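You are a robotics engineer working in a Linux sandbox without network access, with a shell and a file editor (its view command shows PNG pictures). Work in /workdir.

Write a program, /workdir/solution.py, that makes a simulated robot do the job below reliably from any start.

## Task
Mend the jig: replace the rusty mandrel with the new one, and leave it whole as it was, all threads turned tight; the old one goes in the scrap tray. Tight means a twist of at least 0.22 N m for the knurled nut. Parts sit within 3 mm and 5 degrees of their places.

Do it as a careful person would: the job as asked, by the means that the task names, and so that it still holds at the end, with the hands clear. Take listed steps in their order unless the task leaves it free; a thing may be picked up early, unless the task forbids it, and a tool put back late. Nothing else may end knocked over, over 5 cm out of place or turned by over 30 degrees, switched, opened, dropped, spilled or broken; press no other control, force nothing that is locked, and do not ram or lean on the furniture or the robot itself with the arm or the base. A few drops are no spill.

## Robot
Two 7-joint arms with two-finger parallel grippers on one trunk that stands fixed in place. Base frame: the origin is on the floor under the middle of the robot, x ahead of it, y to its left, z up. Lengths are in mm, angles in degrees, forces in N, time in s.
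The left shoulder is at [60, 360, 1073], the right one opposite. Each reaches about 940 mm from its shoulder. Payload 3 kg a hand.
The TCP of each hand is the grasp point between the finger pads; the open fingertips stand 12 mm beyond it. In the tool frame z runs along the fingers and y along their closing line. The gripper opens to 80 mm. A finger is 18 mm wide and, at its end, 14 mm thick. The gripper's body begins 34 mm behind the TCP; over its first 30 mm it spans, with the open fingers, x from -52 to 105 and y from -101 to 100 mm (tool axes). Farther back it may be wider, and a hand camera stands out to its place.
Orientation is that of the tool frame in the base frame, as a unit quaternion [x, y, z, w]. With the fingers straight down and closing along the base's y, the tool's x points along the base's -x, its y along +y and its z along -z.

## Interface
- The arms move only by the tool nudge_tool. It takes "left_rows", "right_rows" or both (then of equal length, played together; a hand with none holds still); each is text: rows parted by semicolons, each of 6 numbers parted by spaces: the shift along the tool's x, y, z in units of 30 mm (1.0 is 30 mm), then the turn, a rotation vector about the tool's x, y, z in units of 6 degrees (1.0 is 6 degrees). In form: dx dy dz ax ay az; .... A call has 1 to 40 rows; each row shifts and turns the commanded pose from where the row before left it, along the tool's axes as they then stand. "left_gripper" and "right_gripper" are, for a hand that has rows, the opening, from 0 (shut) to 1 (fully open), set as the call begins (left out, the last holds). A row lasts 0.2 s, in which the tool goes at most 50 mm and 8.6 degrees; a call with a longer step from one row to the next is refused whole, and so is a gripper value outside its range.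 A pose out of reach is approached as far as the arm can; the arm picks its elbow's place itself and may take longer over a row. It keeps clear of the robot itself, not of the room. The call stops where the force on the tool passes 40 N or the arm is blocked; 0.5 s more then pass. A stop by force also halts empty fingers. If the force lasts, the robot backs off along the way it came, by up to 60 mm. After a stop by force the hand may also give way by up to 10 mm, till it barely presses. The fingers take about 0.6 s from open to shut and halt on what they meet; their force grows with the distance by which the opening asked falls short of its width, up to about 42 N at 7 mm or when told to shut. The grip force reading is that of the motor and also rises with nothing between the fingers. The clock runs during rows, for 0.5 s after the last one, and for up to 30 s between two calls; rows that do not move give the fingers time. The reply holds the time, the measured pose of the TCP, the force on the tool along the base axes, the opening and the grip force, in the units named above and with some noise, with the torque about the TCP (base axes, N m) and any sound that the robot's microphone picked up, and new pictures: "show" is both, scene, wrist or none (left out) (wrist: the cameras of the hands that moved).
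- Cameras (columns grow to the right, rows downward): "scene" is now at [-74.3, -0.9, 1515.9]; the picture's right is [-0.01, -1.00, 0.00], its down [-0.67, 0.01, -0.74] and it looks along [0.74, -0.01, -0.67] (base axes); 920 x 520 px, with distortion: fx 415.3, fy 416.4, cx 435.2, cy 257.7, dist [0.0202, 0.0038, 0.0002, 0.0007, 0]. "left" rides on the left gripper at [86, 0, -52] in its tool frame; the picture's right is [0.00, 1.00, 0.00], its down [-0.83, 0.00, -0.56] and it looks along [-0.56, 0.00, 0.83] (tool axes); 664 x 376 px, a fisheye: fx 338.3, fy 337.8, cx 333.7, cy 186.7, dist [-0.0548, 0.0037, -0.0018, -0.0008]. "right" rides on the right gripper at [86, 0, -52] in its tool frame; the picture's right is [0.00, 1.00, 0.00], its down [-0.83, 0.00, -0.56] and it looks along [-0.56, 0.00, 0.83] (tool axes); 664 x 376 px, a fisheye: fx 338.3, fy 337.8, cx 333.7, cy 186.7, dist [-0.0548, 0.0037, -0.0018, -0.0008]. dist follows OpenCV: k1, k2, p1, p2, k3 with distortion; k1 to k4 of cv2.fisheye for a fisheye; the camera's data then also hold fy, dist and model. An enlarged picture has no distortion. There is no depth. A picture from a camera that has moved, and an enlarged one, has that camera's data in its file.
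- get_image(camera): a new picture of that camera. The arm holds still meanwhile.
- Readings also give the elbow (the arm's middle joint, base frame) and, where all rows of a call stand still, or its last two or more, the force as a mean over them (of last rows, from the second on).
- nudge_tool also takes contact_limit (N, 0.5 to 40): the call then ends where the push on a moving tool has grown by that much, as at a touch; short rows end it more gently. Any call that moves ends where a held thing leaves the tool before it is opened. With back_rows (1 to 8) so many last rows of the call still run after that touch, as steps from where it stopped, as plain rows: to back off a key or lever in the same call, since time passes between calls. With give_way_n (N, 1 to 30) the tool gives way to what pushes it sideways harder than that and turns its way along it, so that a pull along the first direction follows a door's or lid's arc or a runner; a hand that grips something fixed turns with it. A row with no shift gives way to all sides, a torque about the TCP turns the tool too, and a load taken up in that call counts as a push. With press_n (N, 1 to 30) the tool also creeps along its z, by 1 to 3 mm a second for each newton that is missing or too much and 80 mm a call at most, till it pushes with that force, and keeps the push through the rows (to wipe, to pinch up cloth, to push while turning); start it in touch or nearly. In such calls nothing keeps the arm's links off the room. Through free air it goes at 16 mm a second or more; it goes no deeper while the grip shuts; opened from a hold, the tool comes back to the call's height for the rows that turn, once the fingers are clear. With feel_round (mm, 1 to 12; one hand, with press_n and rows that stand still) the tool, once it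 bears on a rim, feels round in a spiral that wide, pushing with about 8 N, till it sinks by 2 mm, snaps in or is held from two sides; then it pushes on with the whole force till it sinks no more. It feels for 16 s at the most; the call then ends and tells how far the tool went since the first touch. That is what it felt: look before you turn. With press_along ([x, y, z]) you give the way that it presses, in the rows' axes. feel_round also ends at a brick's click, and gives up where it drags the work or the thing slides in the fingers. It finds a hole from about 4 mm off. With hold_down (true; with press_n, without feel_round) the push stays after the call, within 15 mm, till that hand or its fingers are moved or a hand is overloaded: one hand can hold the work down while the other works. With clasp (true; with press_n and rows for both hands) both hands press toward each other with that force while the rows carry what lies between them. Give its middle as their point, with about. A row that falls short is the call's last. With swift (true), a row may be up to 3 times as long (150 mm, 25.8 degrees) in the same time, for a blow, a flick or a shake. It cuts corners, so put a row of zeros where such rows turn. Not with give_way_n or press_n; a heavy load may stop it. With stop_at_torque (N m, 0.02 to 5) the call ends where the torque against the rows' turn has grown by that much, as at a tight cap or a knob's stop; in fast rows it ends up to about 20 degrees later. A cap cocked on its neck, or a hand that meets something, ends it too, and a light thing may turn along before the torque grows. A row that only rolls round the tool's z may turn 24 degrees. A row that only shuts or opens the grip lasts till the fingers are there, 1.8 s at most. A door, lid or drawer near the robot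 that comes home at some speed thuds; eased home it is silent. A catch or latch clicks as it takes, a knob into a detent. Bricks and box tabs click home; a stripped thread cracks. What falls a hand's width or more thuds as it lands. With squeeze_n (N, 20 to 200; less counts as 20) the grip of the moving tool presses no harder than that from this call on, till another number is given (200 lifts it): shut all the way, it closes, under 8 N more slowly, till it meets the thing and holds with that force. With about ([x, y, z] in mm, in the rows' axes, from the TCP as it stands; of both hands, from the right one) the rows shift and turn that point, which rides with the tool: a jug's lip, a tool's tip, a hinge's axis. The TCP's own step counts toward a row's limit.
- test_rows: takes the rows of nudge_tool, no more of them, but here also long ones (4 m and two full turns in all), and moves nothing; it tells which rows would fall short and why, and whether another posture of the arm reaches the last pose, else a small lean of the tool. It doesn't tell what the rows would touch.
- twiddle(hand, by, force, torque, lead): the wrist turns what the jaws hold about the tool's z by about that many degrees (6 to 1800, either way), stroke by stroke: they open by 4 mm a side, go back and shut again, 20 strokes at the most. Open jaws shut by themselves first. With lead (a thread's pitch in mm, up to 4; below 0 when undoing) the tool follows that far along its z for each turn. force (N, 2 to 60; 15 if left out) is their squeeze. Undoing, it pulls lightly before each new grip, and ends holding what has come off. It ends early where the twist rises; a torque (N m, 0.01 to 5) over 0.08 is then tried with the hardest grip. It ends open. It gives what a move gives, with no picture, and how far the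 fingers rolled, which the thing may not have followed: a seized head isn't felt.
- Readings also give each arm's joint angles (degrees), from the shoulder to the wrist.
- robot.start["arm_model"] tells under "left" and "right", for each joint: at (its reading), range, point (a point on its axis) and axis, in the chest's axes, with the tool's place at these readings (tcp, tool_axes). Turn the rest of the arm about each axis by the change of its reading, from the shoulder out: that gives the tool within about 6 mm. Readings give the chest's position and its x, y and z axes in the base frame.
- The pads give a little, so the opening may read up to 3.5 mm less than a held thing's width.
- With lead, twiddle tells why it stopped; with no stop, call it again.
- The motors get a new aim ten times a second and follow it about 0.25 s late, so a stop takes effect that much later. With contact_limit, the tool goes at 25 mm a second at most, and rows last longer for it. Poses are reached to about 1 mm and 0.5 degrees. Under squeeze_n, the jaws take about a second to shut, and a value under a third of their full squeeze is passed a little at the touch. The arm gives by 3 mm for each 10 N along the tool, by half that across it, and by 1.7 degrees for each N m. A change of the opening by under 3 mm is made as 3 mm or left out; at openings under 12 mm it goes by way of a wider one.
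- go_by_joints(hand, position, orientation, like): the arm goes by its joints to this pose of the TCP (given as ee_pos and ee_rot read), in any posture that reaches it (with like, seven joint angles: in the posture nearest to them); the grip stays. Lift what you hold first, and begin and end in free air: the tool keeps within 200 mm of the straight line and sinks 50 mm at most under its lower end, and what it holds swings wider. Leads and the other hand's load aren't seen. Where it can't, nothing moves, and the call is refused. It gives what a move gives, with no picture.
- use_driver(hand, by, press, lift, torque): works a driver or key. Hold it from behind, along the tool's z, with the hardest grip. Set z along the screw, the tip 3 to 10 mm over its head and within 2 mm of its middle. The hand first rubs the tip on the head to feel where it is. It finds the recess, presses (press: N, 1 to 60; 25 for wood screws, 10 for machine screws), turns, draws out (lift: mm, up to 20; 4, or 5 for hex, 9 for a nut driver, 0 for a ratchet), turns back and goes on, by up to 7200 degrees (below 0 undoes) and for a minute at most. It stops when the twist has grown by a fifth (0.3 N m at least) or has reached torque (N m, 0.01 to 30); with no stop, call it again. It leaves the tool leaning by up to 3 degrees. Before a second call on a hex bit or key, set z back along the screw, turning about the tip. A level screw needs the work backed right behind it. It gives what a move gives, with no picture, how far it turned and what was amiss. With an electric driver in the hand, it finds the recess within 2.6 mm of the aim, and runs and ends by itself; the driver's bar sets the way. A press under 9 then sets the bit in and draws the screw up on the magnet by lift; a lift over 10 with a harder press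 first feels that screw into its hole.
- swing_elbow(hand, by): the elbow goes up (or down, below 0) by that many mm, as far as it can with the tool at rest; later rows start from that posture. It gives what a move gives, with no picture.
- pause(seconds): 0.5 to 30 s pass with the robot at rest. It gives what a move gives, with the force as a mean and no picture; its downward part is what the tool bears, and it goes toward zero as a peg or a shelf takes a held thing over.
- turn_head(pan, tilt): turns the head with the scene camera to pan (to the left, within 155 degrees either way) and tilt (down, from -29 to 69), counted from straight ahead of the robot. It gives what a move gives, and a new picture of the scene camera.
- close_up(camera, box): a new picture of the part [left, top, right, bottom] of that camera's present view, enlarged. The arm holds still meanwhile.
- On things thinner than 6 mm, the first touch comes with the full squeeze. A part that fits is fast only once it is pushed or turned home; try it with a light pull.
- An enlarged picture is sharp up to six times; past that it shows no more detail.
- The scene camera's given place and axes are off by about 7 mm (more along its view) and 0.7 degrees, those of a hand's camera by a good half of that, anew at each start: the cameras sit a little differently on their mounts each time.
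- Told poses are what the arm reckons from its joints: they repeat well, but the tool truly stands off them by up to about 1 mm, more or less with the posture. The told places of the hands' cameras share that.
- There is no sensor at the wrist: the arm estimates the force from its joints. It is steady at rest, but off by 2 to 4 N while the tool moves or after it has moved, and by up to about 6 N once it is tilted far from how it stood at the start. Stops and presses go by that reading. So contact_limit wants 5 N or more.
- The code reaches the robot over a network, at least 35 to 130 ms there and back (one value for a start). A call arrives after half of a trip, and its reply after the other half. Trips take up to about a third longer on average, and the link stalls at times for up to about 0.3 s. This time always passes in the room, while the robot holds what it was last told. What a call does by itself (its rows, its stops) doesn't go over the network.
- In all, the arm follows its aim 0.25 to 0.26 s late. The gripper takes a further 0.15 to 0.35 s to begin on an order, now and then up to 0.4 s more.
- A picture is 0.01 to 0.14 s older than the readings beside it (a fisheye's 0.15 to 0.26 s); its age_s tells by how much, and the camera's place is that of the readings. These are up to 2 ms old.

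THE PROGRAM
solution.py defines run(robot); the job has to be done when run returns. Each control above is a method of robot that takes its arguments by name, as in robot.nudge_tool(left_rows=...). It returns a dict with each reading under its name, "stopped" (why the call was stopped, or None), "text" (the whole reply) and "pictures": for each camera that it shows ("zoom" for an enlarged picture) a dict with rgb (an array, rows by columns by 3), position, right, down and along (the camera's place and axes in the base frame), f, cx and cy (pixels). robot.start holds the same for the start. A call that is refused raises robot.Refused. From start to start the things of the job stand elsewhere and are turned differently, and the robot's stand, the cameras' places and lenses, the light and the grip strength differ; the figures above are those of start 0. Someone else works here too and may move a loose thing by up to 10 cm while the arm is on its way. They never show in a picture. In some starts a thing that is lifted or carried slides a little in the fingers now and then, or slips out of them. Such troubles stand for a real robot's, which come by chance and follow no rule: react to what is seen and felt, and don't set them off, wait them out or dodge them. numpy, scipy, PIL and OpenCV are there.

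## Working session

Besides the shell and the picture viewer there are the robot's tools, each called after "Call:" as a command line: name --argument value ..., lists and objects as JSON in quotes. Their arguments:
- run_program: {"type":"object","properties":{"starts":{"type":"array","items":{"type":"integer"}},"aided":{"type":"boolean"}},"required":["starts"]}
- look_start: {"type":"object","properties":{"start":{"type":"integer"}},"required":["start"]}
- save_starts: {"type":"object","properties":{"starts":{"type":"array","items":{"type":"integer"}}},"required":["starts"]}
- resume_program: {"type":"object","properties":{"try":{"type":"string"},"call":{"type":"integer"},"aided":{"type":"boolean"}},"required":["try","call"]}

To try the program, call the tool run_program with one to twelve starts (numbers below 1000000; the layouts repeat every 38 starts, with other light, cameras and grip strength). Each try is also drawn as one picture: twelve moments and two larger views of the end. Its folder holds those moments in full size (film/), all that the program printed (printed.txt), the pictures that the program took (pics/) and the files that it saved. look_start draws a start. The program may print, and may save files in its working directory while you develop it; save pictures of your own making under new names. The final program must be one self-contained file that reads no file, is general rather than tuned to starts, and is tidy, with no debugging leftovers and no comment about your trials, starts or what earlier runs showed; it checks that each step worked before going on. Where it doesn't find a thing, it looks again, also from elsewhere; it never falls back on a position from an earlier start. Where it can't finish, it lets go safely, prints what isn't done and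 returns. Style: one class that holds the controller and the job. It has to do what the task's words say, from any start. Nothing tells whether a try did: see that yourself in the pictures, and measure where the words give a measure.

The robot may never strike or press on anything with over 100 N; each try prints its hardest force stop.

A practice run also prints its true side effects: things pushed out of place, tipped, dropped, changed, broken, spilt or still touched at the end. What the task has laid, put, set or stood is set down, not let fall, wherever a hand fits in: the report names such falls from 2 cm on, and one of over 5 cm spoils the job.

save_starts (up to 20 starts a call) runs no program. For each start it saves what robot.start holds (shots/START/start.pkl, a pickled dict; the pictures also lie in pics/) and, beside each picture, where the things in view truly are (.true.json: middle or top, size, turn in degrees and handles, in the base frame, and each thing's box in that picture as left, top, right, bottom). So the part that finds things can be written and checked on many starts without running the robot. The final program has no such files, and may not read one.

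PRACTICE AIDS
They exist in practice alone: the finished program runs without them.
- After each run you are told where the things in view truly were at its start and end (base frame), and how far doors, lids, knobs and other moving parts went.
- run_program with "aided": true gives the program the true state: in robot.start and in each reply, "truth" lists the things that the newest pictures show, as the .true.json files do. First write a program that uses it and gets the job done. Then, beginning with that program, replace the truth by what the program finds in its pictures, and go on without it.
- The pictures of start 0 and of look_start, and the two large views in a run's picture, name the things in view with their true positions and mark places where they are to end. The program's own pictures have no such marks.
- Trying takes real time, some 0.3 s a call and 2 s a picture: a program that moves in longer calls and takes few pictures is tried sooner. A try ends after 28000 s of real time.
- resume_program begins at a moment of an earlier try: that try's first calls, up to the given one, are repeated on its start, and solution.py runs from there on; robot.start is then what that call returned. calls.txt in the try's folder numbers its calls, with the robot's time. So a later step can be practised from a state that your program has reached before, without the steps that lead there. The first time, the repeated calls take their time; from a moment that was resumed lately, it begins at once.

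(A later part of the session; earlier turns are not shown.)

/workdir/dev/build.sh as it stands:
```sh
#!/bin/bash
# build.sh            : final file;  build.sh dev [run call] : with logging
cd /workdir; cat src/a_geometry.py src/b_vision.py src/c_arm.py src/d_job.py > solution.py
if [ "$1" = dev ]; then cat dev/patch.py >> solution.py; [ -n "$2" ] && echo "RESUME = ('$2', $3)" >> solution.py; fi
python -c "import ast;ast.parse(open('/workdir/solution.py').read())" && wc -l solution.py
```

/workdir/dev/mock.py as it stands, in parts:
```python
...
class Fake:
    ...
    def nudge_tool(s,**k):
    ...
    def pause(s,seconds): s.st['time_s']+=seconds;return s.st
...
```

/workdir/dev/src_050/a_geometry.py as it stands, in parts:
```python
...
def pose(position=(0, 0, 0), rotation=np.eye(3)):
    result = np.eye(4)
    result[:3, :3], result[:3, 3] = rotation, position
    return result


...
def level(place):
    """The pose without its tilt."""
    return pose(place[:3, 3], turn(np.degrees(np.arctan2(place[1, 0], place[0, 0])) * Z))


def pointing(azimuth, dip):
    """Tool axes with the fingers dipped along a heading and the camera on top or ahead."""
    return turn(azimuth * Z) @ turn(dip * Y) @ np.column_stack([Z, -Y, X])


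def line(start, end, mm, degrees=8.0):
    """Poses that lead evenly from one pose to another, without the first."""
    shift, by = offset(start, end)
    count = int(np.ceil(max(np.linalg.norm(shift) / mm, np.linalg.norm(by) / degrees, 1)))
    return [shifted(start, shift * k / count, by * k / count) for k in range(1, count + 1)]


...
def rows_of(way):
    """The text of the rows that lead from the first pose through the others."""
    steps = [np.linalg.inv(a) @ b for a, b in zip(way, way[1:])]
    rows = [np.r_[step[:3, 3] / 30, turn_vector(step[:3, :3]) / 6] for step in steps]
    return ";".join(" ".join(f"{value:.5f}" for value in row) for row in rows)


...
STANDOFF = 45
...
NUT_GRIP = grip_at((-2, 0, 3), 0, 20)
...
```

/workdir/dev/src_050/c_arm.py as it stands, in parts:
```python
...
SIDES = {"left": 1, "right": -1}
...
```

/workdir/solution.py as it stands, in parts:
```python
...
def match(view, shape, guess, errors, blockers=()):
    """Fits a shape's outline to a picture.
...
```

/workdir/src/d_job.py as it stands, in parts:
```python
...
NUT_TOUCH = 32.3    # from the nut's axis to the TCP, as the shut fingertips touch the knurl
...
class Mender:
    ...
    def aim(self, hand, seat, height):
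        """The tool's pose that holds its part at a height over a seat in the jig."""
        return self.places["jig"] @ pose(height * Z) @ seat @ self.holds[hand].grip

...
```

Call:
run_program --starts '[153,156,159,162,165,168,171,174,177,180,183,186]' --aided false

```text
start 153: the program ran to its end; ended at 526 s after 273 calls; force stops 0; side effects: none; picture: runs/052_start153/film.png
truly, at the start (base frame, mm): new mandrel middle [659.0, -221.0, 798.0], turned -112.0 degrees; paper rest middle [735.0, -30.0, 782.0], turned -90.0 degrees; knurled nut middle [735.0, -30.0, 764.0], turned -90.0 degrees; rusty mandrel middle [735.0, -30.0, 810.0], turned -90.0 degrees; scrap tray top [748.0, 159.0, 724.0], turned -74.0 degrees; mandrel holder middle [686.0, -232.0, 735.0], turned -112.0 degrees; scrap tray middle [748.0, 159.0, 735.0], turned -74.0 degrees
truly, at the end (base frame, mm): new mandrel middle [735.0, -30.0, 810.0], turned -92.0 degrees; paper rest middle [735.0, -30.0, 782.0], turned -90.0 degrees; knurled nut middle [735.0, -30.0, 764.0], turned 62.0 degrees; rusty mandrel middle [751.0, 159.0, 730.0], turned 105.0 degrees; scrap tray top [748.0, 159.0, 724.0], turned -74.0 degrees; mandrel holder middle [686.0, -232.0, 735.0], turned -112.0 degrees; catch tray middle [745.0, 535.0, 731.0], turned -90.0 degrees; top plate middle [630.0, 580.0, 732.0], turned -90.0 degrees; scrap tray middle [748.0, 159.0, 735.0], turned -74.0 degrees; hand wheel middle [737.0, 660.0, 747.0], turned 112.0 degrees; thumb nut middle [605.0, 687.0, 728.0], turned -90.0 degrees; thumb nut middle [663.0, 687.0, 728.0], turned -90.0 degrees; steel roller middle [800.0, 652.0, 743.0], turned 5.0 degrees; roller rest middle [795.0, 660.0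, 732.0], turned -90.0 degrees
The jig is mended, and the rusty mandrel lies in the scrap tray.

start 156: the program ran to its end; ended at 500 s after 271 calls; force stops 1, the hardest at 40 N; side effects: none; picture: runs/052_start156/film.png
truly, at the start (base frame, mm): new mandrel middle [820.0, -338.0, 798.0], turned -53.0 degrees; paper rest middle [735.0, -80.0, 782.0], turned -90.0 degrees; knurled nut middle [735.0, -80.0, 764.0], turned -90.0 degrees; rusty mandrel middle [735.0, -80.0, 810.0], turned -90.0 degrees; scrap tray top [823.0, 93.0, 724.0], turned -97.0 degrees; scrap tray middle [823.0, 93.0, 735.0], turned -97.0 degrees
truly, at the end (base frame, mm): new mandrel middle [735.0, -80.0, 810.0], turned -4.0 degrees; paper rest middle [735.0, -81.0, 782.0], turned -90.0 degrees; knurled nut middle [735.0, -80.0, 764.0], turned 64.0 degrees; rusty mandrel middle [825.0, 93.0, 730.0], turned 82.0 degrees; scrap tray top [823.0, 93.0, 724.0], turned -97.0 degrees; top plate middle [630.0, 530.0, 732.0], turned -90.0 degrees; catch tray middle [745.0, 485.0, 731.0], turned -90.0 degrees; mandrel holder middle [844.0, -319.0, 735.0], turned -53.0 degrees; hand wheel middle [737.0, 610.0, 747.0], turned 112.0 degrees; thumb nut middle [605.0, 637.0, 728.0], turned -90.0 degrees; thumb nut middle [663.0, 637.0, 728.0], turned -90.0 degrees; steel roller middle [800.0, 602.0, 743.0], turned 5.0 degrees; roller rest middle [795.0, 610.0, 732.0], turned -90.0 degrees; thumb nut middle [605.0, 695.0, 728.0], turned -90.0 degrees; brass roller middle [857.0, 610.0, 745.0], turned 0.0 degrees; thumb nut middle [663.0, 695.0, 728.0], turned -90.0 degrees
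The jig is mended, and the rusty mandrel lies in the scrap tray.

start 159: the program ran to its end; ended at 505 s after 270 calls; force stops 0; side effects: none; picture: runs/052_start159/film.png
truly, at the start (base frame, mm): new mandrel middle [673.0, -271.0, 798.0], turned -51.0 degrees; paper rest middle [735.0, -30.0, 782.0], turned -90.0 degrees; knurled nut middle [735.0, -30.0, 764.0], turned -90.0 degrees; rusty mandrel middle [735.0, -30.0, 810.0], turned -90.0 degrees; scrap tray top [691.0, 231.0, 724.0], turned -90.0 degrees; scrap tray middle [691.0, 231.0, 735.0], turned -90.0 degrees; mandrel holder middle [696.0, -252.0, 735.0], turned -51.0 degrees; catch tray middle [745.0, 535.0, 731.0], turned -90.0 degrees; top plate middle [630.0, 580.0, 732.0], turned -90.0 degrees
truly, at the end (base frame, mm): new mandrel middle [735.0, -30.0, 810.0], turned -35.0 degrees; paper rest middle [735.0, -30.0, 782.0], turned -90.0 degrees; knurled nut middle [735.0, -30.0, 764.0], turned -123.0 degrees; rusty mandrel middle [691.0, 229.0, 730.0], turned -90.0 degrees; scrap tray top [691.0, 229.0, 724.0], turned -89.0 degrees; mandrel holder middle [696.0, -252.0, 735.0], turned -51.0 degrees; scrap tray middle [691.0, 229.0, 735.0], turned -89.0 degrees; catch tray middle [745.0, 535.0, 731.0], turned -90.0 degrees; top plate middle [630.0, 580.0, 732.0], turned -90.0 degrees; hand wheel middle [737.0, 660.0, 747.0], turned 112.0 degrees; thumb nut middle [605.0, 687.0, 728.0], turned -90.0 degrees; thumb nut middle [663.0, 687.0, 728.0], turned -90.0 degrees; steel roller middle [800.0, 652.0, 743.0], turned 5.0 degrees; roller rest middle [795.0, 660.0, 732.0], turned -90.0 degrees
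The jig is mended, and the rusty mandrel lies in the scrap tray.

start 162: the program ran to its end; ended at 525 s after 281 calls; force stops 1, the hardest at 40 N; side effects: none; picture: runs/052_start162/film.png
truly, at the start (base frame, mm): new mandrel middle [755.0, -264.0, 798.0], turned -69.0 degrees; paper rest middle [735.0, -30.0, 782.0], turned -90.0 degrees; knurled nut middle [735.0, -30.0, 764.0], turned -90.0 degrees; rusty mandrel middle [735.0, -30.0, 810.0], turned -90.0 degrees; scrap tray top [712.0, 172.0, 724.0], turned -117.0 degrees; mandrel holder middle [783.0, -254.0, 735.0], turned -69.0 degrees; scrap tray middle [712.0, 172.0, 735.0], turned -117.0 degrees; catch tray middle [745.0, 535.0, 731.0], turned -90.0 degrees
truly, at the end (base frame, mm): new mandrel middle [735.0, -30.0, 810.0], turned -48.0 degrees; paper rest middle [735.0, -30.0, 782.0], turned -90.0 degrees; knurled nut middle [735.0, -30.0, 764.0], turned 91.0 degrees; rusty mandrel middle [711.0, 173.0, 730.0], turned -123.0 degrees; scrap tray top [712.0, 171.0, 724.0], turned -117.0 degrees; mandrel holder middle [782.0, -254.0, 735.0], turned -69.0 degrees; catch tray middle [745.0, 535.0, 731.0], turned -90.0 degrees; top plate middle [630.0, 580.0, 732.0], turned -90.0 degrees; scrap tray middle [712.0, 171.0, 735.0], turned -117.0 degrees; hand wheel middle [737.0, 660.0, 747.0], turned 112.0 degrees; thumb nut middle [605.0, 687.0, 728.0], turned -90.0 degrees; thumb nut middle [663.0, 687.0, 728.0], turned -90.0 degrees; steel roller middle [800.0, 652.0, 743.0], turned 5.0 degrees; roller rest middle [795.0, 660.0, 732.0], turned -90.0 degrees
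The jig is mended, and the rusty mandrel lies in the scrap tray.

start 165: the program ran to its end; ended at 482 s after 263 calls; force stops 0; side effects: none; picture: runs/052_start165/film.png
truly, at the start (base frame, mm): new mandrel middle [754.0, -233.0, 798.0], turned -107.0 degrees; paper rest middle [735.0, -30.0, 782.0], turned -90.0 degrees; knurled nut middle [735.0, -30.0, 764.0], turned -90.0 degrees; rusty mandrel middle [735.0, -30.0, 810.0], turned -90.0 degrees; scrap tray top [746.0, 137.0, 724.0], turned -114.0 degrees; scrap tray middle [746.0, 137.0, 735.0], turned -114.0 degrees; mandrel holder middle [782.0, -242.0, 735.0], turned -107.0 degrees; catch tray middle [745.0, 535.0, 731.0], turned -90.0 degrees; top plate middle [630.0, 580.0, 732.0], turned -90.0 degrees
truly, at the end (base frame, mm): new mandrel middle [735.0, -30.0, 810.0], turned -86.0 degrees; paper rest middle [735.0, -30.0, 782.0], turned -90.0 degrees; knurled nut middle [735.0, -30.0, 764.0], turned -84.0 degrees; rusty mandrel middle [745.0, 137.0, 730.0], turned -114.0 degrees; scrap tray top [746.0, 137.0, 724.0], turned -114.0 degrees; catch tray middle [745.0, 535.0, 731.0], turned -90.0 degrees; mandrel holder middle [782.0, -242.0, 735.0], turned -107.0 degrees; top plate middle [630.0, 580.0, 732.0], turned -90.0 degrees; scrap tray middle [746.0, 137.0, 735.0], turned -114.0 degrees; hand wheel middle [737.0, 660.0, 747.0], turned 112.0 degrees; thumb nut middle [605.0, 687.0, 728.0], turned -90.0 degrees; thumb nut middle [663.0, 687.0, 728.0], turned -90.0 degrees; steel roller middle [800.0, 652.0, 743.0], turned 5.0 degrees; roller rest middle [795.0, 660.0, 732.0], turned -90.0 degrees
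The jig is mended, and the rusty mandrel lies in the scrap tray.

start 168: the program ran to its end; ended at 482 s after 242 calls; force stops 0; side effects: none; picture: runs/052_start168/film.png
truly, at the start (base frame, mm): new mandrel middle [809.0, -273.0, 798.0], turned -73.0 degrees; paper rest middle [735.0, -30.0, 782.0], turned -90.0 degrees; knurled nut middle [735.0, -30.0, 764.0], turned -90.0 degrees; rusty mandrel middle [735.0, -30.0, 810.0], turned -90.0 degrees; scrap tray top [658.0, -165.0, 724.0], turned -144.0 degrees; scrap tray middle [658.0, -165.0, 735.0], turned -144.0 degrees
truly, at the end (base frame, mm): new mandrel middle [735.0, -30.0, 810.0], turned -48.0 degrees; paper rest middle [735.0, -30.0, 782.0], turned -90.0 degrees; knurled nut middle [735.0, -30.0, 764.0], turned -87.0 degrees; rusty mandrel middle [658.0, -171.0, 730.0], turned -144.0 degrees; scrap tray top [662.0, -169.0, 724.0], turned -144.0 degrees; catch tray middle [745.0, 535.0, 731.0], turned -90.0 degrees; top plate middle [630.0, 580.0, 732.0], turned -90.0 degrees; scrap tray middle [662.0, -169.0, 735.0], turned -144.0 degrees; mandrel holder middle [837.0, -264.0, 735.0], turned -73.0 degrees; hand wheel middle [737.0, 660.0, 747.0], turned 112.0 degrees; thumb nut middle [605.0, 687.0, 728.0], turned -90.0 degrees; thumb nut middle [663.0, 687.0, 728.0], turned -90.0 degrees; steel roller middle [800.0, 652.0, 743.0], turned 5.0 degrees; roller rest middle [795.0, 660.0, 732.0], turned -90.0 degrees
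68 s: the paper rest slipped out of the fingers
The jig is mended, and the rusty mandrel lies in the scrap tray.

start 171: the program ran to its end; ended at 521 s after 285 calls; force stops 1, the hardest at 40 N; side effects: none; picture: runs/052_start171/film.png
truly, at the start (base frame, mm): new mandrel middle [822.0, -206.0, 798.0], turned -124.0 degrees; paper rest middle [785.0, -30.0, 782.0], turned -90.0 degrees; knurled nut middle [785.0, -30.0, 764.0], turned -90.0 degrees; rusty mandrel middle [785.0, -30.0, 810.0], turned -90.0 degrees; scrap tray top [808.0, 254.0, 724.0], turned -75.0 degrees
truly, at the end (base frame, mm): new mandrel middle [785.0, -30.0, 810.0], turned -118.0 degrees; paper rest middle [785.0, -30.0, 782.0], turned -90.0 degrees; knurled nut middle [785.0, -30.0, 764.0], turned 30.0 degrees; rusty mandrel middle [812.0, 254.0, 730.0], turned 105.0 degrees; scrap tray top [808.0, 254.0, 724.0], turned -75.0 degrees; top plate middle [680.0, 580.0, 732.0], turned -90.0 degrees; scrap tray middle [808.0, 254.0, 735.0], turned -75.0 degrees; catch tray middle [795.0, 535.0, 731.0], turned -90.0 degrees; mandrel holder middle [847.0, -223.0, 735.0], turned -124.0 degrees; thumb nut middle [655.0, 687.0, 728.0], turned -90.0 degrees; hand wheel middle [787.0, 660.0, 747.0], turned 112.0 degrees; thumb nut middle [713.0, 687.0, 728.0], turned -90.0 degrees
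The jig is mended, and the rusty mandrel lies in the scrap tray.

start 174: the program ran to its end; ended at 512 s after 273 calls; force stops 0; side effects: none; picture: runs/052_start174/film.png
truly, at the start (base frame, mm): new mandrel middle [661.0, -192.0, 798.0], turned -122.0 degrees; paper rest middle [785.0, -80.0, 782.0], turned -90.0 degrees; knurled nut middle [785.0, -80.0, 764.0], turned -90.0 degrees; rusty mandrel middle [785.0, -80.0, 810.0], turned -90.0 degrees; scrap tray top [758.0, 209.0, 724.0], turned -77.0 degrees; scrap tray middle [758.0, 209.0, 735.0], turned -77.0 degrees; mandrel holder middle [687.0, -208.0, 735.0], turned -122.0 degrees; top plate middle [680.0, 530.0, 732.0], turned -90.0 degrees; catch tray middle [795.0, 485.0, 731.0], turned -90.0 degrees
truly, at the end (base frame, mm): new mandrel middle [785.0, -80.0, 810.0], turned -94.0 degrees; paper rest middle [785.0, -80.0, 782.0], turned -90.0 degrees; knurled nut middle [785.0, -80.0, 764.0], turned 25.0 degrees; rusty mandrel middle [759.0, 212.0, 730.0], turned 101.0 degrees; scrap tray top [758.0, 209.0, 724.0], turned -77.0 degrees; top plate middle [680.0, 530.0, 732.0], turned -90.0 degrees; mandrel holder middle [687.0, -208.0, 735.0], turned -122.0 degrees; catch tray middle [795.0, 485.0, 731.0], turned -90.0 degrees; scrap tray middle [758.0, 209.0, 735.0], turned -77.0 degrees; thumb nut middle [655.0, 637.0, 728.0], turned -90.0 degrees; hand wheel middle [787.0, 610.0, 747.0], turned 112.0 degrees; thumb nut middle [713.0, 637.0, 728.0], turned -90.0 degrees; steel roller middle [850.0, 602.0, 743.0], turned 5.0 degrees; thumb nut middle [655.0, 695.0, 728.0], turned -90.0 degrees; thumb nut middle [713.0, 695.0, 728.0], turned -90.0 degrees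; roller rest middle [845.0, 610.0, 732.0], turned -90.0 degrees
The jig is mended, and the rusty mandrel lies in the scrap tray.

start 177: the program ran to its end; ended at 533 s after 274 calls; force stops 1, the hardest at 46 N; side effects: none; picture: runs/052_start177/film.png
truly, at the start (base frame, mm): new mandrel middle [771.0, -209.0, 798.0], turned -110.0 degrees; paper rest middle [735.0, -30.0, 782.0], turned -90.0 degrees; knurled nut middle [735.0, -30.0, 764.0], turned -90.0 degrees; rusty mandrel middle [735.0, -30.0, 810.0], turned -90.0 degrees; scrap tray top [696.0, 222.0, 724.0], turned -97.0 degrees; scrap tray middle [696.0, 222.0, 735.0], turned -97.0 degrees; mandrel holder middle [800.0, -219.0, 735.0], turned -110.0 degrees
truly, at the end (base frame, mm): new mandrel middle [735.0, -30.0, 810.0], turned -134.0 degrees; paper rest middle [735.0, -30.0, 782.0], turned -90.0 degrees; knurled nut middle [735.0, -30.0, 764.0], turned -38.0 degrees; rusty mandrel middle [698.0, 222.0, 730.0], turned -96.0 degrees; scrap tray top [696.0, 222.0, 724.0], turned -97.0 degrees; scrap tray middle [696.0, 222.0, 735.0], turned -97.0 degrees; catch tray middle [745.0, 535.0, 731.0], turned -90.0 degrees; top plate middle [630.0, 580.0, 732.0], turned -90.0 degrees; mandrel holder middle [799.0, -219.0, 735.0], turned -110.0 degrees; hand wheel middle [737.0, 660.0, 747.0], turned 112.0 degrees; thumb nut middle [605.0, 687.0, 728.0], turned -90.0 degrees; thumb nut middle [663.0, 687.0, 728.0], turned -90.0 degrees; steel roller middle [800.0, 652.0, 743.0], turned 5.0 degrees; roller rest middle [795.0, 660.0, 732.0], turned -90.0 degrees
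The jig is mended, and the rusty mandrel lies in the scrap tray.

start 180: the program ran to its end; ended at 509 s after 269 calls; force stops 0; side effects: none; picture: runs/052_start180/film.png
truly, at the start (base frame, mm): new mandrel middle [819.0, -279.0, 798.0], turned -109.0 degrees; paper rest middle [785.0, -80.0, 782.0], turned -90.0 degrees; knurled nut middle [785.0, -80.0, 764.0], turned -90.0 degrees; rusty mandrel middle [785.0, -80.0, 810.0], turned -90.0 degrees; scrap tray top [813.0, 213.0, 724.0], turned -90.0 degrees; scrap tray middle [813.0, 213.0, 735.0], turned -90.0 degrees
truly, at the end (base frame, mm): new mandrel middle [785.0, -80.0, 810.0], turned -105.0 degrees; paper rest middle [785.0, -81.0, 782.0], turned -90.0 degrees; knurled nut middle [785.0, -80.0, 764.0], turned -53.0 degrees; rusty mandrel middle [811.0, 215.0, 730.0], turned -91.0 degrees; scrap tray top [813.0, 213.0, 724.0], turned -90.0 degrees; top plate middle [680.0, 530.0, 732.0], turned -90.0 degrees; catch tray middle [795.0, 485.0, 731.0], turned -90.0 degrees; mandrel holder middle [848.0, -288.0, 735.0], turned -109.0 degrees; scrap tray middle [813.0, 213.0, 735.0], turned -90.0 degrees; thumb nut middle [655.0, 637.0, 728.0], turned -90.0 degrees; hand wheel middle [787.0, 610.0, 747.0], turned 112.0 degrees; thumb nut middle [713.0, 637.0, 728.0], turned -90.0 degrees; steel roller middle [850.0, 602.0, 743.0], turned 5.0 degrees; thumb nut middle [655.0, 695.0, 728.0], turned -90.0 degrees; thumb nut middle [713.0, 695.0, 728.0], turned -90.0 degrees; roller rest middle [845.0, 610.0, 732.0], turned -90.0 degrees
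The jig is mended, and the rusty mandrel lies in the scrap tray.

start 183: the program ran to its end; ended at 518 s after 270 calls; force stops 0; side effects: none; picture: runs/052_start183/film.png
truly, at the start (base frame, mm): new mandrel middle [656.0, -238.0, 798.0], turned -99.0 degrees; paper rest middle [735.0, -30.0, 782.0], turned -90.0 degrees; knurled nut middle [735.0, -30.0, 764.0], turned -90.0 degrees; rusty mandrel middle [735.0, -30.0, 810.0], turned -90.0 degrees; scrap tray top [760.0, 203.0, 724.0], turned -115.0 degrees; mandrel holder middle [685.0, -242.0, 735.0], turned -99.0 degrees; scrap tray middle [760.0, 203.0, 735.0], turned -115.0 degrees
truly, at the end (base frame, mm): new mandrel middle [735.0, -30.0, 810.0], turned -89.0 degrees; paper rest middle [735.0, -31.0, 782.0], turned -90.0 degrees; knurled nut middle [735.0, -30.0, 764.0], turned 27.0 degrees; rusty mandrel middle [758.0, 205.0, 730.0], turned -115.0 degrees; scrap tray top [760.0, 203.0, 724.0], turned -115.0 degrees; mandrel holder middle [685.0, -242.0, 735.0], turned -99.0 degrees; catch tray middle [745.0, 535.0, 731.0], turned -90.0 degrees; top plate middle [630.0, 580.0, 732.0], turned -90.0 degrees; scrap tray middle [760.0, 203.0, 735.0], turned -115.0 degrees; hand wheel middle [737.0, 660.0, 747.0], turned 112.0 degrees; thumb nut middle [605.0, 687.0, 728.0], turned -90.0 degrees; thumb nut middle [663.0, 687.0, 728.0], turned -90.0 degrees; steel roller middle [800.0, 652.0, 743.0], turned 5.0 degrees; roller rest middle [795.0, 660.0, 732.0], turned -90.0 degrees
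The jig is mended, and the rusty mandrel lies in the scrap tray.

start 186: the program ran to its end; ended at 507 s after 268 calls; force stops 0; side effects: none; picture: runs/052_start186/film.png
truly, at the start (base frame, mm): new mandrel middle [765.0, -288.0, 798.0], turned -121.0 degrees; paper rest middle [735.0, -80.0, 782.0], turned -90.0 degrees; knurled nut middle [735.0, -80.0, 764.0], turned -90.0 degrees; rusty mandrel middle [735.0, -80.0, 810.0], turned -90.0 degrees; scrap tray top [846.0, 176.0, 724.0], turned -100.0 degrees; mandrel holder middle [791.0, -303.0, 735.0], turned -121.0 degrees
truly, at the end (base frame, mm): new mandrel middle [735.0, -81.0, 810.0], turned -112.0 degrees; paper rest middle [735.0, -80.0, 782.0], turned -91.0 degrees; knurled nut middle [735.0, -80.0, 764.0], turned -152.0 degrees; rusty mandrel middle [849.0, 176.0, 730.0], turned 80.0 degrees; scrap tray top [846.0, 176.0, 724.0], turned -100.0 degrees; top plate middle [630.0, 530.0, 732.0], turned -90.0 degrees; catch tray middle [745.0, 485.0, 731.0], turned -90.0 degrees; mandrel holder middle [791.0, -304.0, 735.0], turned -121.0 degrees; hand wheel middle [737.0, 610.0, 747.0], turned 112.0 degrees; thumb nut middle [605.0, 637.0, 728.0], turned -90.0 degrees; thumb nut middle [663.0, 637.0, 728.0], turned -90.0 degrees; steel roller middle [800.0, 602.0, 743.0], turned 5.0 degrees; roller rest middle [795.0, 610.0, 732.0], turned -90.0 degrees; scrap tray middle [846.0, 176.0, 735.0], turned -100.0 degrees; thumb nut middle [605.0, 695.0, 728.0], turned -90.0 degrees; brass roller middle [857.0, 610.0, 745.0], turned 0.0 degrees
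The jig is mended, and the rusty mandrel lies in the scrap tray.
```

```bash
cd /workdir && cp solution.py dev/final_052.py && python - <<'E'
import re,glob
for d in sorted(glob.glob('runs/05[12]_start*')):
    c=[l.split() for l in open(d+'/calls.txt') if re.match(r'\s*\d+ ',l)]
    k=[x[3] for x in c]; out=[]
    for i in range(len(k)-4):
        if k[i]=='pause' and k[i+1]=='nudge_tool' and k[i-1]=='nudge_tool' and float(c[i][1])-float(c[i-1][1])<1.6:
            j=i+1
            while k[j]=='nudge_tool': j+=1
            out.append((int(c[i][0]),int(c[j-1][0]),j-i-3,k[j]))
    print(d,out)
E
sed -n 1,4p runs/052_start186/calls.txt
```

```text
runs/051_start114 [(203, 216, 11, 'test_rows')]
runs/051_start117 [(223, 237, 12, 'go_by_joints')]
runs/051_start120 [(197, 209, 10, 'test_rows')]
runs/051_start123 [(196, 209, 11, 'test_rows')]
runs/051_start126 [(197, 209, 10, 'test_rows')]
runs/051_start129 [(281, 295, 12, 'go_by_joints')]
runs/051_start132 [(200, 213, 11, 'go_by_joints')]
runs/051_start135 [(199, 213, 12, 'go_by_joints')]
runs/051_start138 [(198, 212, 12, 'test_rows')]
runs/051_start141 [(200, 214, 12, 'go_by_joints')]
runs/051_start144 [(207, 220, 11, 'test_rows')]
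runs/051_start147 [(218, 232, 12, 'go_by_joints')]
runs/052_start153 [(200, 214, 12, 'go_by_joints')]
runs/052_start156 [(199, 212, 11, 'go_by_joints')]
runs/052_start159 [(200, 213, 11, 'test_rows')]
runs/052_start162 [(213, 225, 10, 'test_rows')]
runs/052_start165 [(195, 207, 10, 'test_rows')]
runs/052_start168 [(198, 210, 10, 'test_rows')]
runs/052_start171 [(211, 224, 11, 'go_by_joints')]
runs/052_start174 [(198, 210, 10, 'test_rows')]
runs/052_start177 [(204, 217, 11, 'test_rows')]
runs/052_start180 [(200, 212, 10, 'test_rows')]
runs/052_start183 [(201, 212, 9, 'test_rows')]
runs/052_start186 [(200, 212, 10, 'test_rows')]
1 0.1 s test_rows
2 3.1 s nudge_tool
3 4.7 s nudge_tool
4 6.4 s go_by_joints
```

```bash
cd /workdir && cat src/a_geometry.py src/b_vision.py src/c_arm.py src/d_job.py > solution.py && cat >> solution.py <<'E'


def run(robot):
    st = dict(robot.start)
    hand = min(SIDES, key=lambda h: st[f"{h}_ee_pos"][2])
    def tool(s): return pose(s[f"{hand}_ee_pos"], Rotation.from_quat(s[f"{hand}_ee_rot"]).as_matrix())
    seat = tool(st) @ pose(STANDOFF * Z) @ np.linalg.inv(NUT_GRIP)
    seat = level(seat); aim = [tool(st)]
    def truth():
        r = robot.get_image(camera=hand)
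        return [t for t in r["truth"] if t["name"] == "knurled nut"][0]
    t = truth(); print(hand, seat[:3, 3].round(1), t["centre"], t["yaw"], st[f"{hand}_grip_width"])
    def tips(press, left): return seat @ pose((press - NUT_TOUCH, left, 0), pointing(0, 20))
    def play(way):
        r = robot.nudge_tool(**{f"{hand}_rows": rows_of([aim[0], *way])}); aim[0] = tool(r) if r["stopped"] else way[-1]; return r
    play(line(aim[0], tips(-5, -5), 12, 4))
    r = robot.pause(seconds=1); free = np.array(r[f"{hand}_contact_force"]); press = 8; out = []
    for left in -np.r_[5, 5:36:1.5]:
        goal = tips(press, left); r = play(line(aim[0], goal, 2) + [goal] * 3)
        f = free - r[f"{hand}_contact_force"]; push, drag = f @ seat[:3, 0], -f @ seat[:3, 1]
        y = truth()["yaw"]; out.append(f"{drag * 0.0177:.2f}/{y:.0f}")
        press += np.clip((29 - push) / 4, -3, 3)
        if abs((y - t["yaw"] + 180) % 360 - 180) > 25: break
    print("loosening twist N m / true nut angle:", *out)
E
```

```text
(no output)
```

Call:
resume_program --try "052_start186" --call 212 --aided true

```text
start 186: the program ran to its end; ended at 445 s after 41 calls; force stops 2, the hardest at 41 N; side effects: rol nut is still touched; picture: runs/053_start186/film.png
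truly, at the start (base frame, mm): new mandrel middle [765.0, -288.0, 798.0], turned -121.0 degrees; paper rest middle [735.0, -80.0, 782.0], turned -90.0 degrees; knurled nut middle [735.0, -80.0, 764.0], turned -90.0 degrees; rusty mandrel middle [735.0, -80.0, 810.0], turned -90.0 degrees; scrap tray top [846.0, 176.0, 724.0], turned -100.0 degrees; mandrel holder middle [791.0, -303.0, 735.0], turned -121.0 degrees
truly, at the end (base frame, mm): new mandrel middle [735.0, -81.0, 810.0], turned -112.0 degrees; paper rest middle [674.0, 221.0, 726.0], turned -89.0 degrees; knurled nut middle [735.0, -80.0, 764.0], turned -72.0 degrees; rusty mandrel middle [657.0, 61.0, 726.0], turned -91.0 degrees; scrap tray top [846.0, 176.0, 724.0], turned -100.0 degrees; mandrel holder middle [791.0, -304.0, 735.0], turned -121.0 degrees; scrap tray middle [846.0, 176.0, 735.0], turned -100.0 degrees; leaflet middle [1102.0, -96.0, 853.0], turned -97.0 degrees
left [733.2 -80.4 765.1] [735.0, -80.0, 764.0] -152.0 0.0
loosening twist N m / true nut angle: 0.05/-152 0.11/-152 0.17/-151 0.20/-151 0.23/-151 0.25/-151 0.28/-151 0.32/-150 0.34/-150 0.35/-150 0.32/-149 0.35/-149 0.38/-148 0.41/-148 0.44/-147 0.45/-147 -0.06/-146 0.00/-145 -0.04/-72
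```

Call:
resume_program --try "052_start183" --call 212 --aided true

```text
start 183: the program ran to its end; ended at 445 s after 47 calls; force stops 0; side effects: rol nut is still touched; picture: runs/054_start183/film.png
truly, at the start (base frame, mm): new mandrel middle [656.0, -238.0, 798.0], turned -99.0 degrees; paper rest middle [735.0, -30.0, 782.0], turned -90.0 degrees; knurled nut middle [735.0, -30.0, 764.0], turned -90.0 degrees; rusty mandrel middle [735.0, -30.0, 810.0], turned -90.0 degrees; scrap tray top [760.0, 203.0, 724.0], turned -115.0 degrees; mandrel holder middle [685.0, -242.0, 735.0], turned -99.0 degrees; scrap tray middle [760.0, 203.0, 735.0], turned -115.0 degrees
truly, at the end (base frame, mm): new mandrel middle [735.0, -30.0, 810.0], turned -89.0 degrees; paper rest middle [692.0, -405.0, 726.0], turned -91.0 degrees; knurled nut middle [735.0, -30.0, 764.0], turned 32.0 degrees; rusty mandrel middle [577.0, 46.0, 726.0], turned 179.0 degrees; scrap tray top [760.0, 203.0, 724.0], turned -115.0 degrees; mandrel holder middle [685.0, -242.0, 735.0], turned -99.0 degrees; scrap tray middle [760.0, 203.0, 735.0], turned -115.0 degrees; leaflet middle [1054.0, 10.0, 853.0], turned -109.0 degrees
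left [735.2 -25.5 763.8] [735.0, -30.0, 764.0] 27.0 0.0
loosening twist N m / true nut angle: 0.05/27 0.05/27 0.11/27 0.12/27 0.17/28 0.19/28 0.20/28 0.20/28 0.18/28 0.17/28 0.21/29 0.24/29 0.27/29 0.30/30 0.33/30 0.36/31 0.39/31 0.40/32 -0.08/32 -0.03/32 -0.01/32 -0.03/32
```

Call:
resume_program --try "052_start177" --call 217 --aided true

```text
start 177: the program ran to its end; ended at 455 s after 27 calls; force stops 1, the hardest at 46 N; side effects: rol nut is still touched; picture: runs/055_start177/film.png
truly, at the start (base frame, mm): new mandrel middle [771.0, -209.0, 798.0], turned -110.0 degrees; paper rest middle [735.0, -30.0, 782.0], turned -90.0 degrees; knurled nut middle [735.0, -30.0, 764.0], turned -90.0 degrees; rusty mandrel middle [735.0, -30.0, 810.0], turned -90.0 degrees; scrap tray top [696.0, 222.0, 724.0], turned -97.0 degrees; scrap tray middle [696.0, 222.0, 735.0], turned -97.0 degrees; mandrel holder middle [800.0, -219.0, 735.0], turned -110.0 degrees
truly, at the end (base frame, mm): new mandrel middle [735.0, -30.0, 810.0], turned -134.0 degrees; paper rest middle [658.0, -226.0, 726.0], turned -90.0 degrees; knurled nut middle [735.0, -30.0, 764.0], turned 23.0 degrees; rusty mandrel middle [579.0, 46.0, 726.0], turned -180.0 degrees; scrap tray top [696.0, 222.0, 724.0], turned -97.0 degrees; mandrel holder middle [799.0, -219.0, 735.0], turned -110.0 degrees; scrap tray middle [696.0, 222.0, 735.0], turned -97.0 degrees; leaflet middle [1044.0, -6.0, 853.0], turned -109.0 degrees
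left [735.8 -30.6 767.5] [735.0, -30.0, 764.0] -38.0 0.0
loosening twist N m / true nut angle: 0.03/-38 0.05/-38 0.09/-38 0.13/-38 0.15/-38 0.17/-37 0.23/-37 0.26/-36 0.29/-36 0.32/-35 0.34/-35 -0.15/23
```

```bash
cd /workdir && dev/build.sh && cmp solution.py dev/final_052.py && echo same
```

```text
1774 solution.py
same
```

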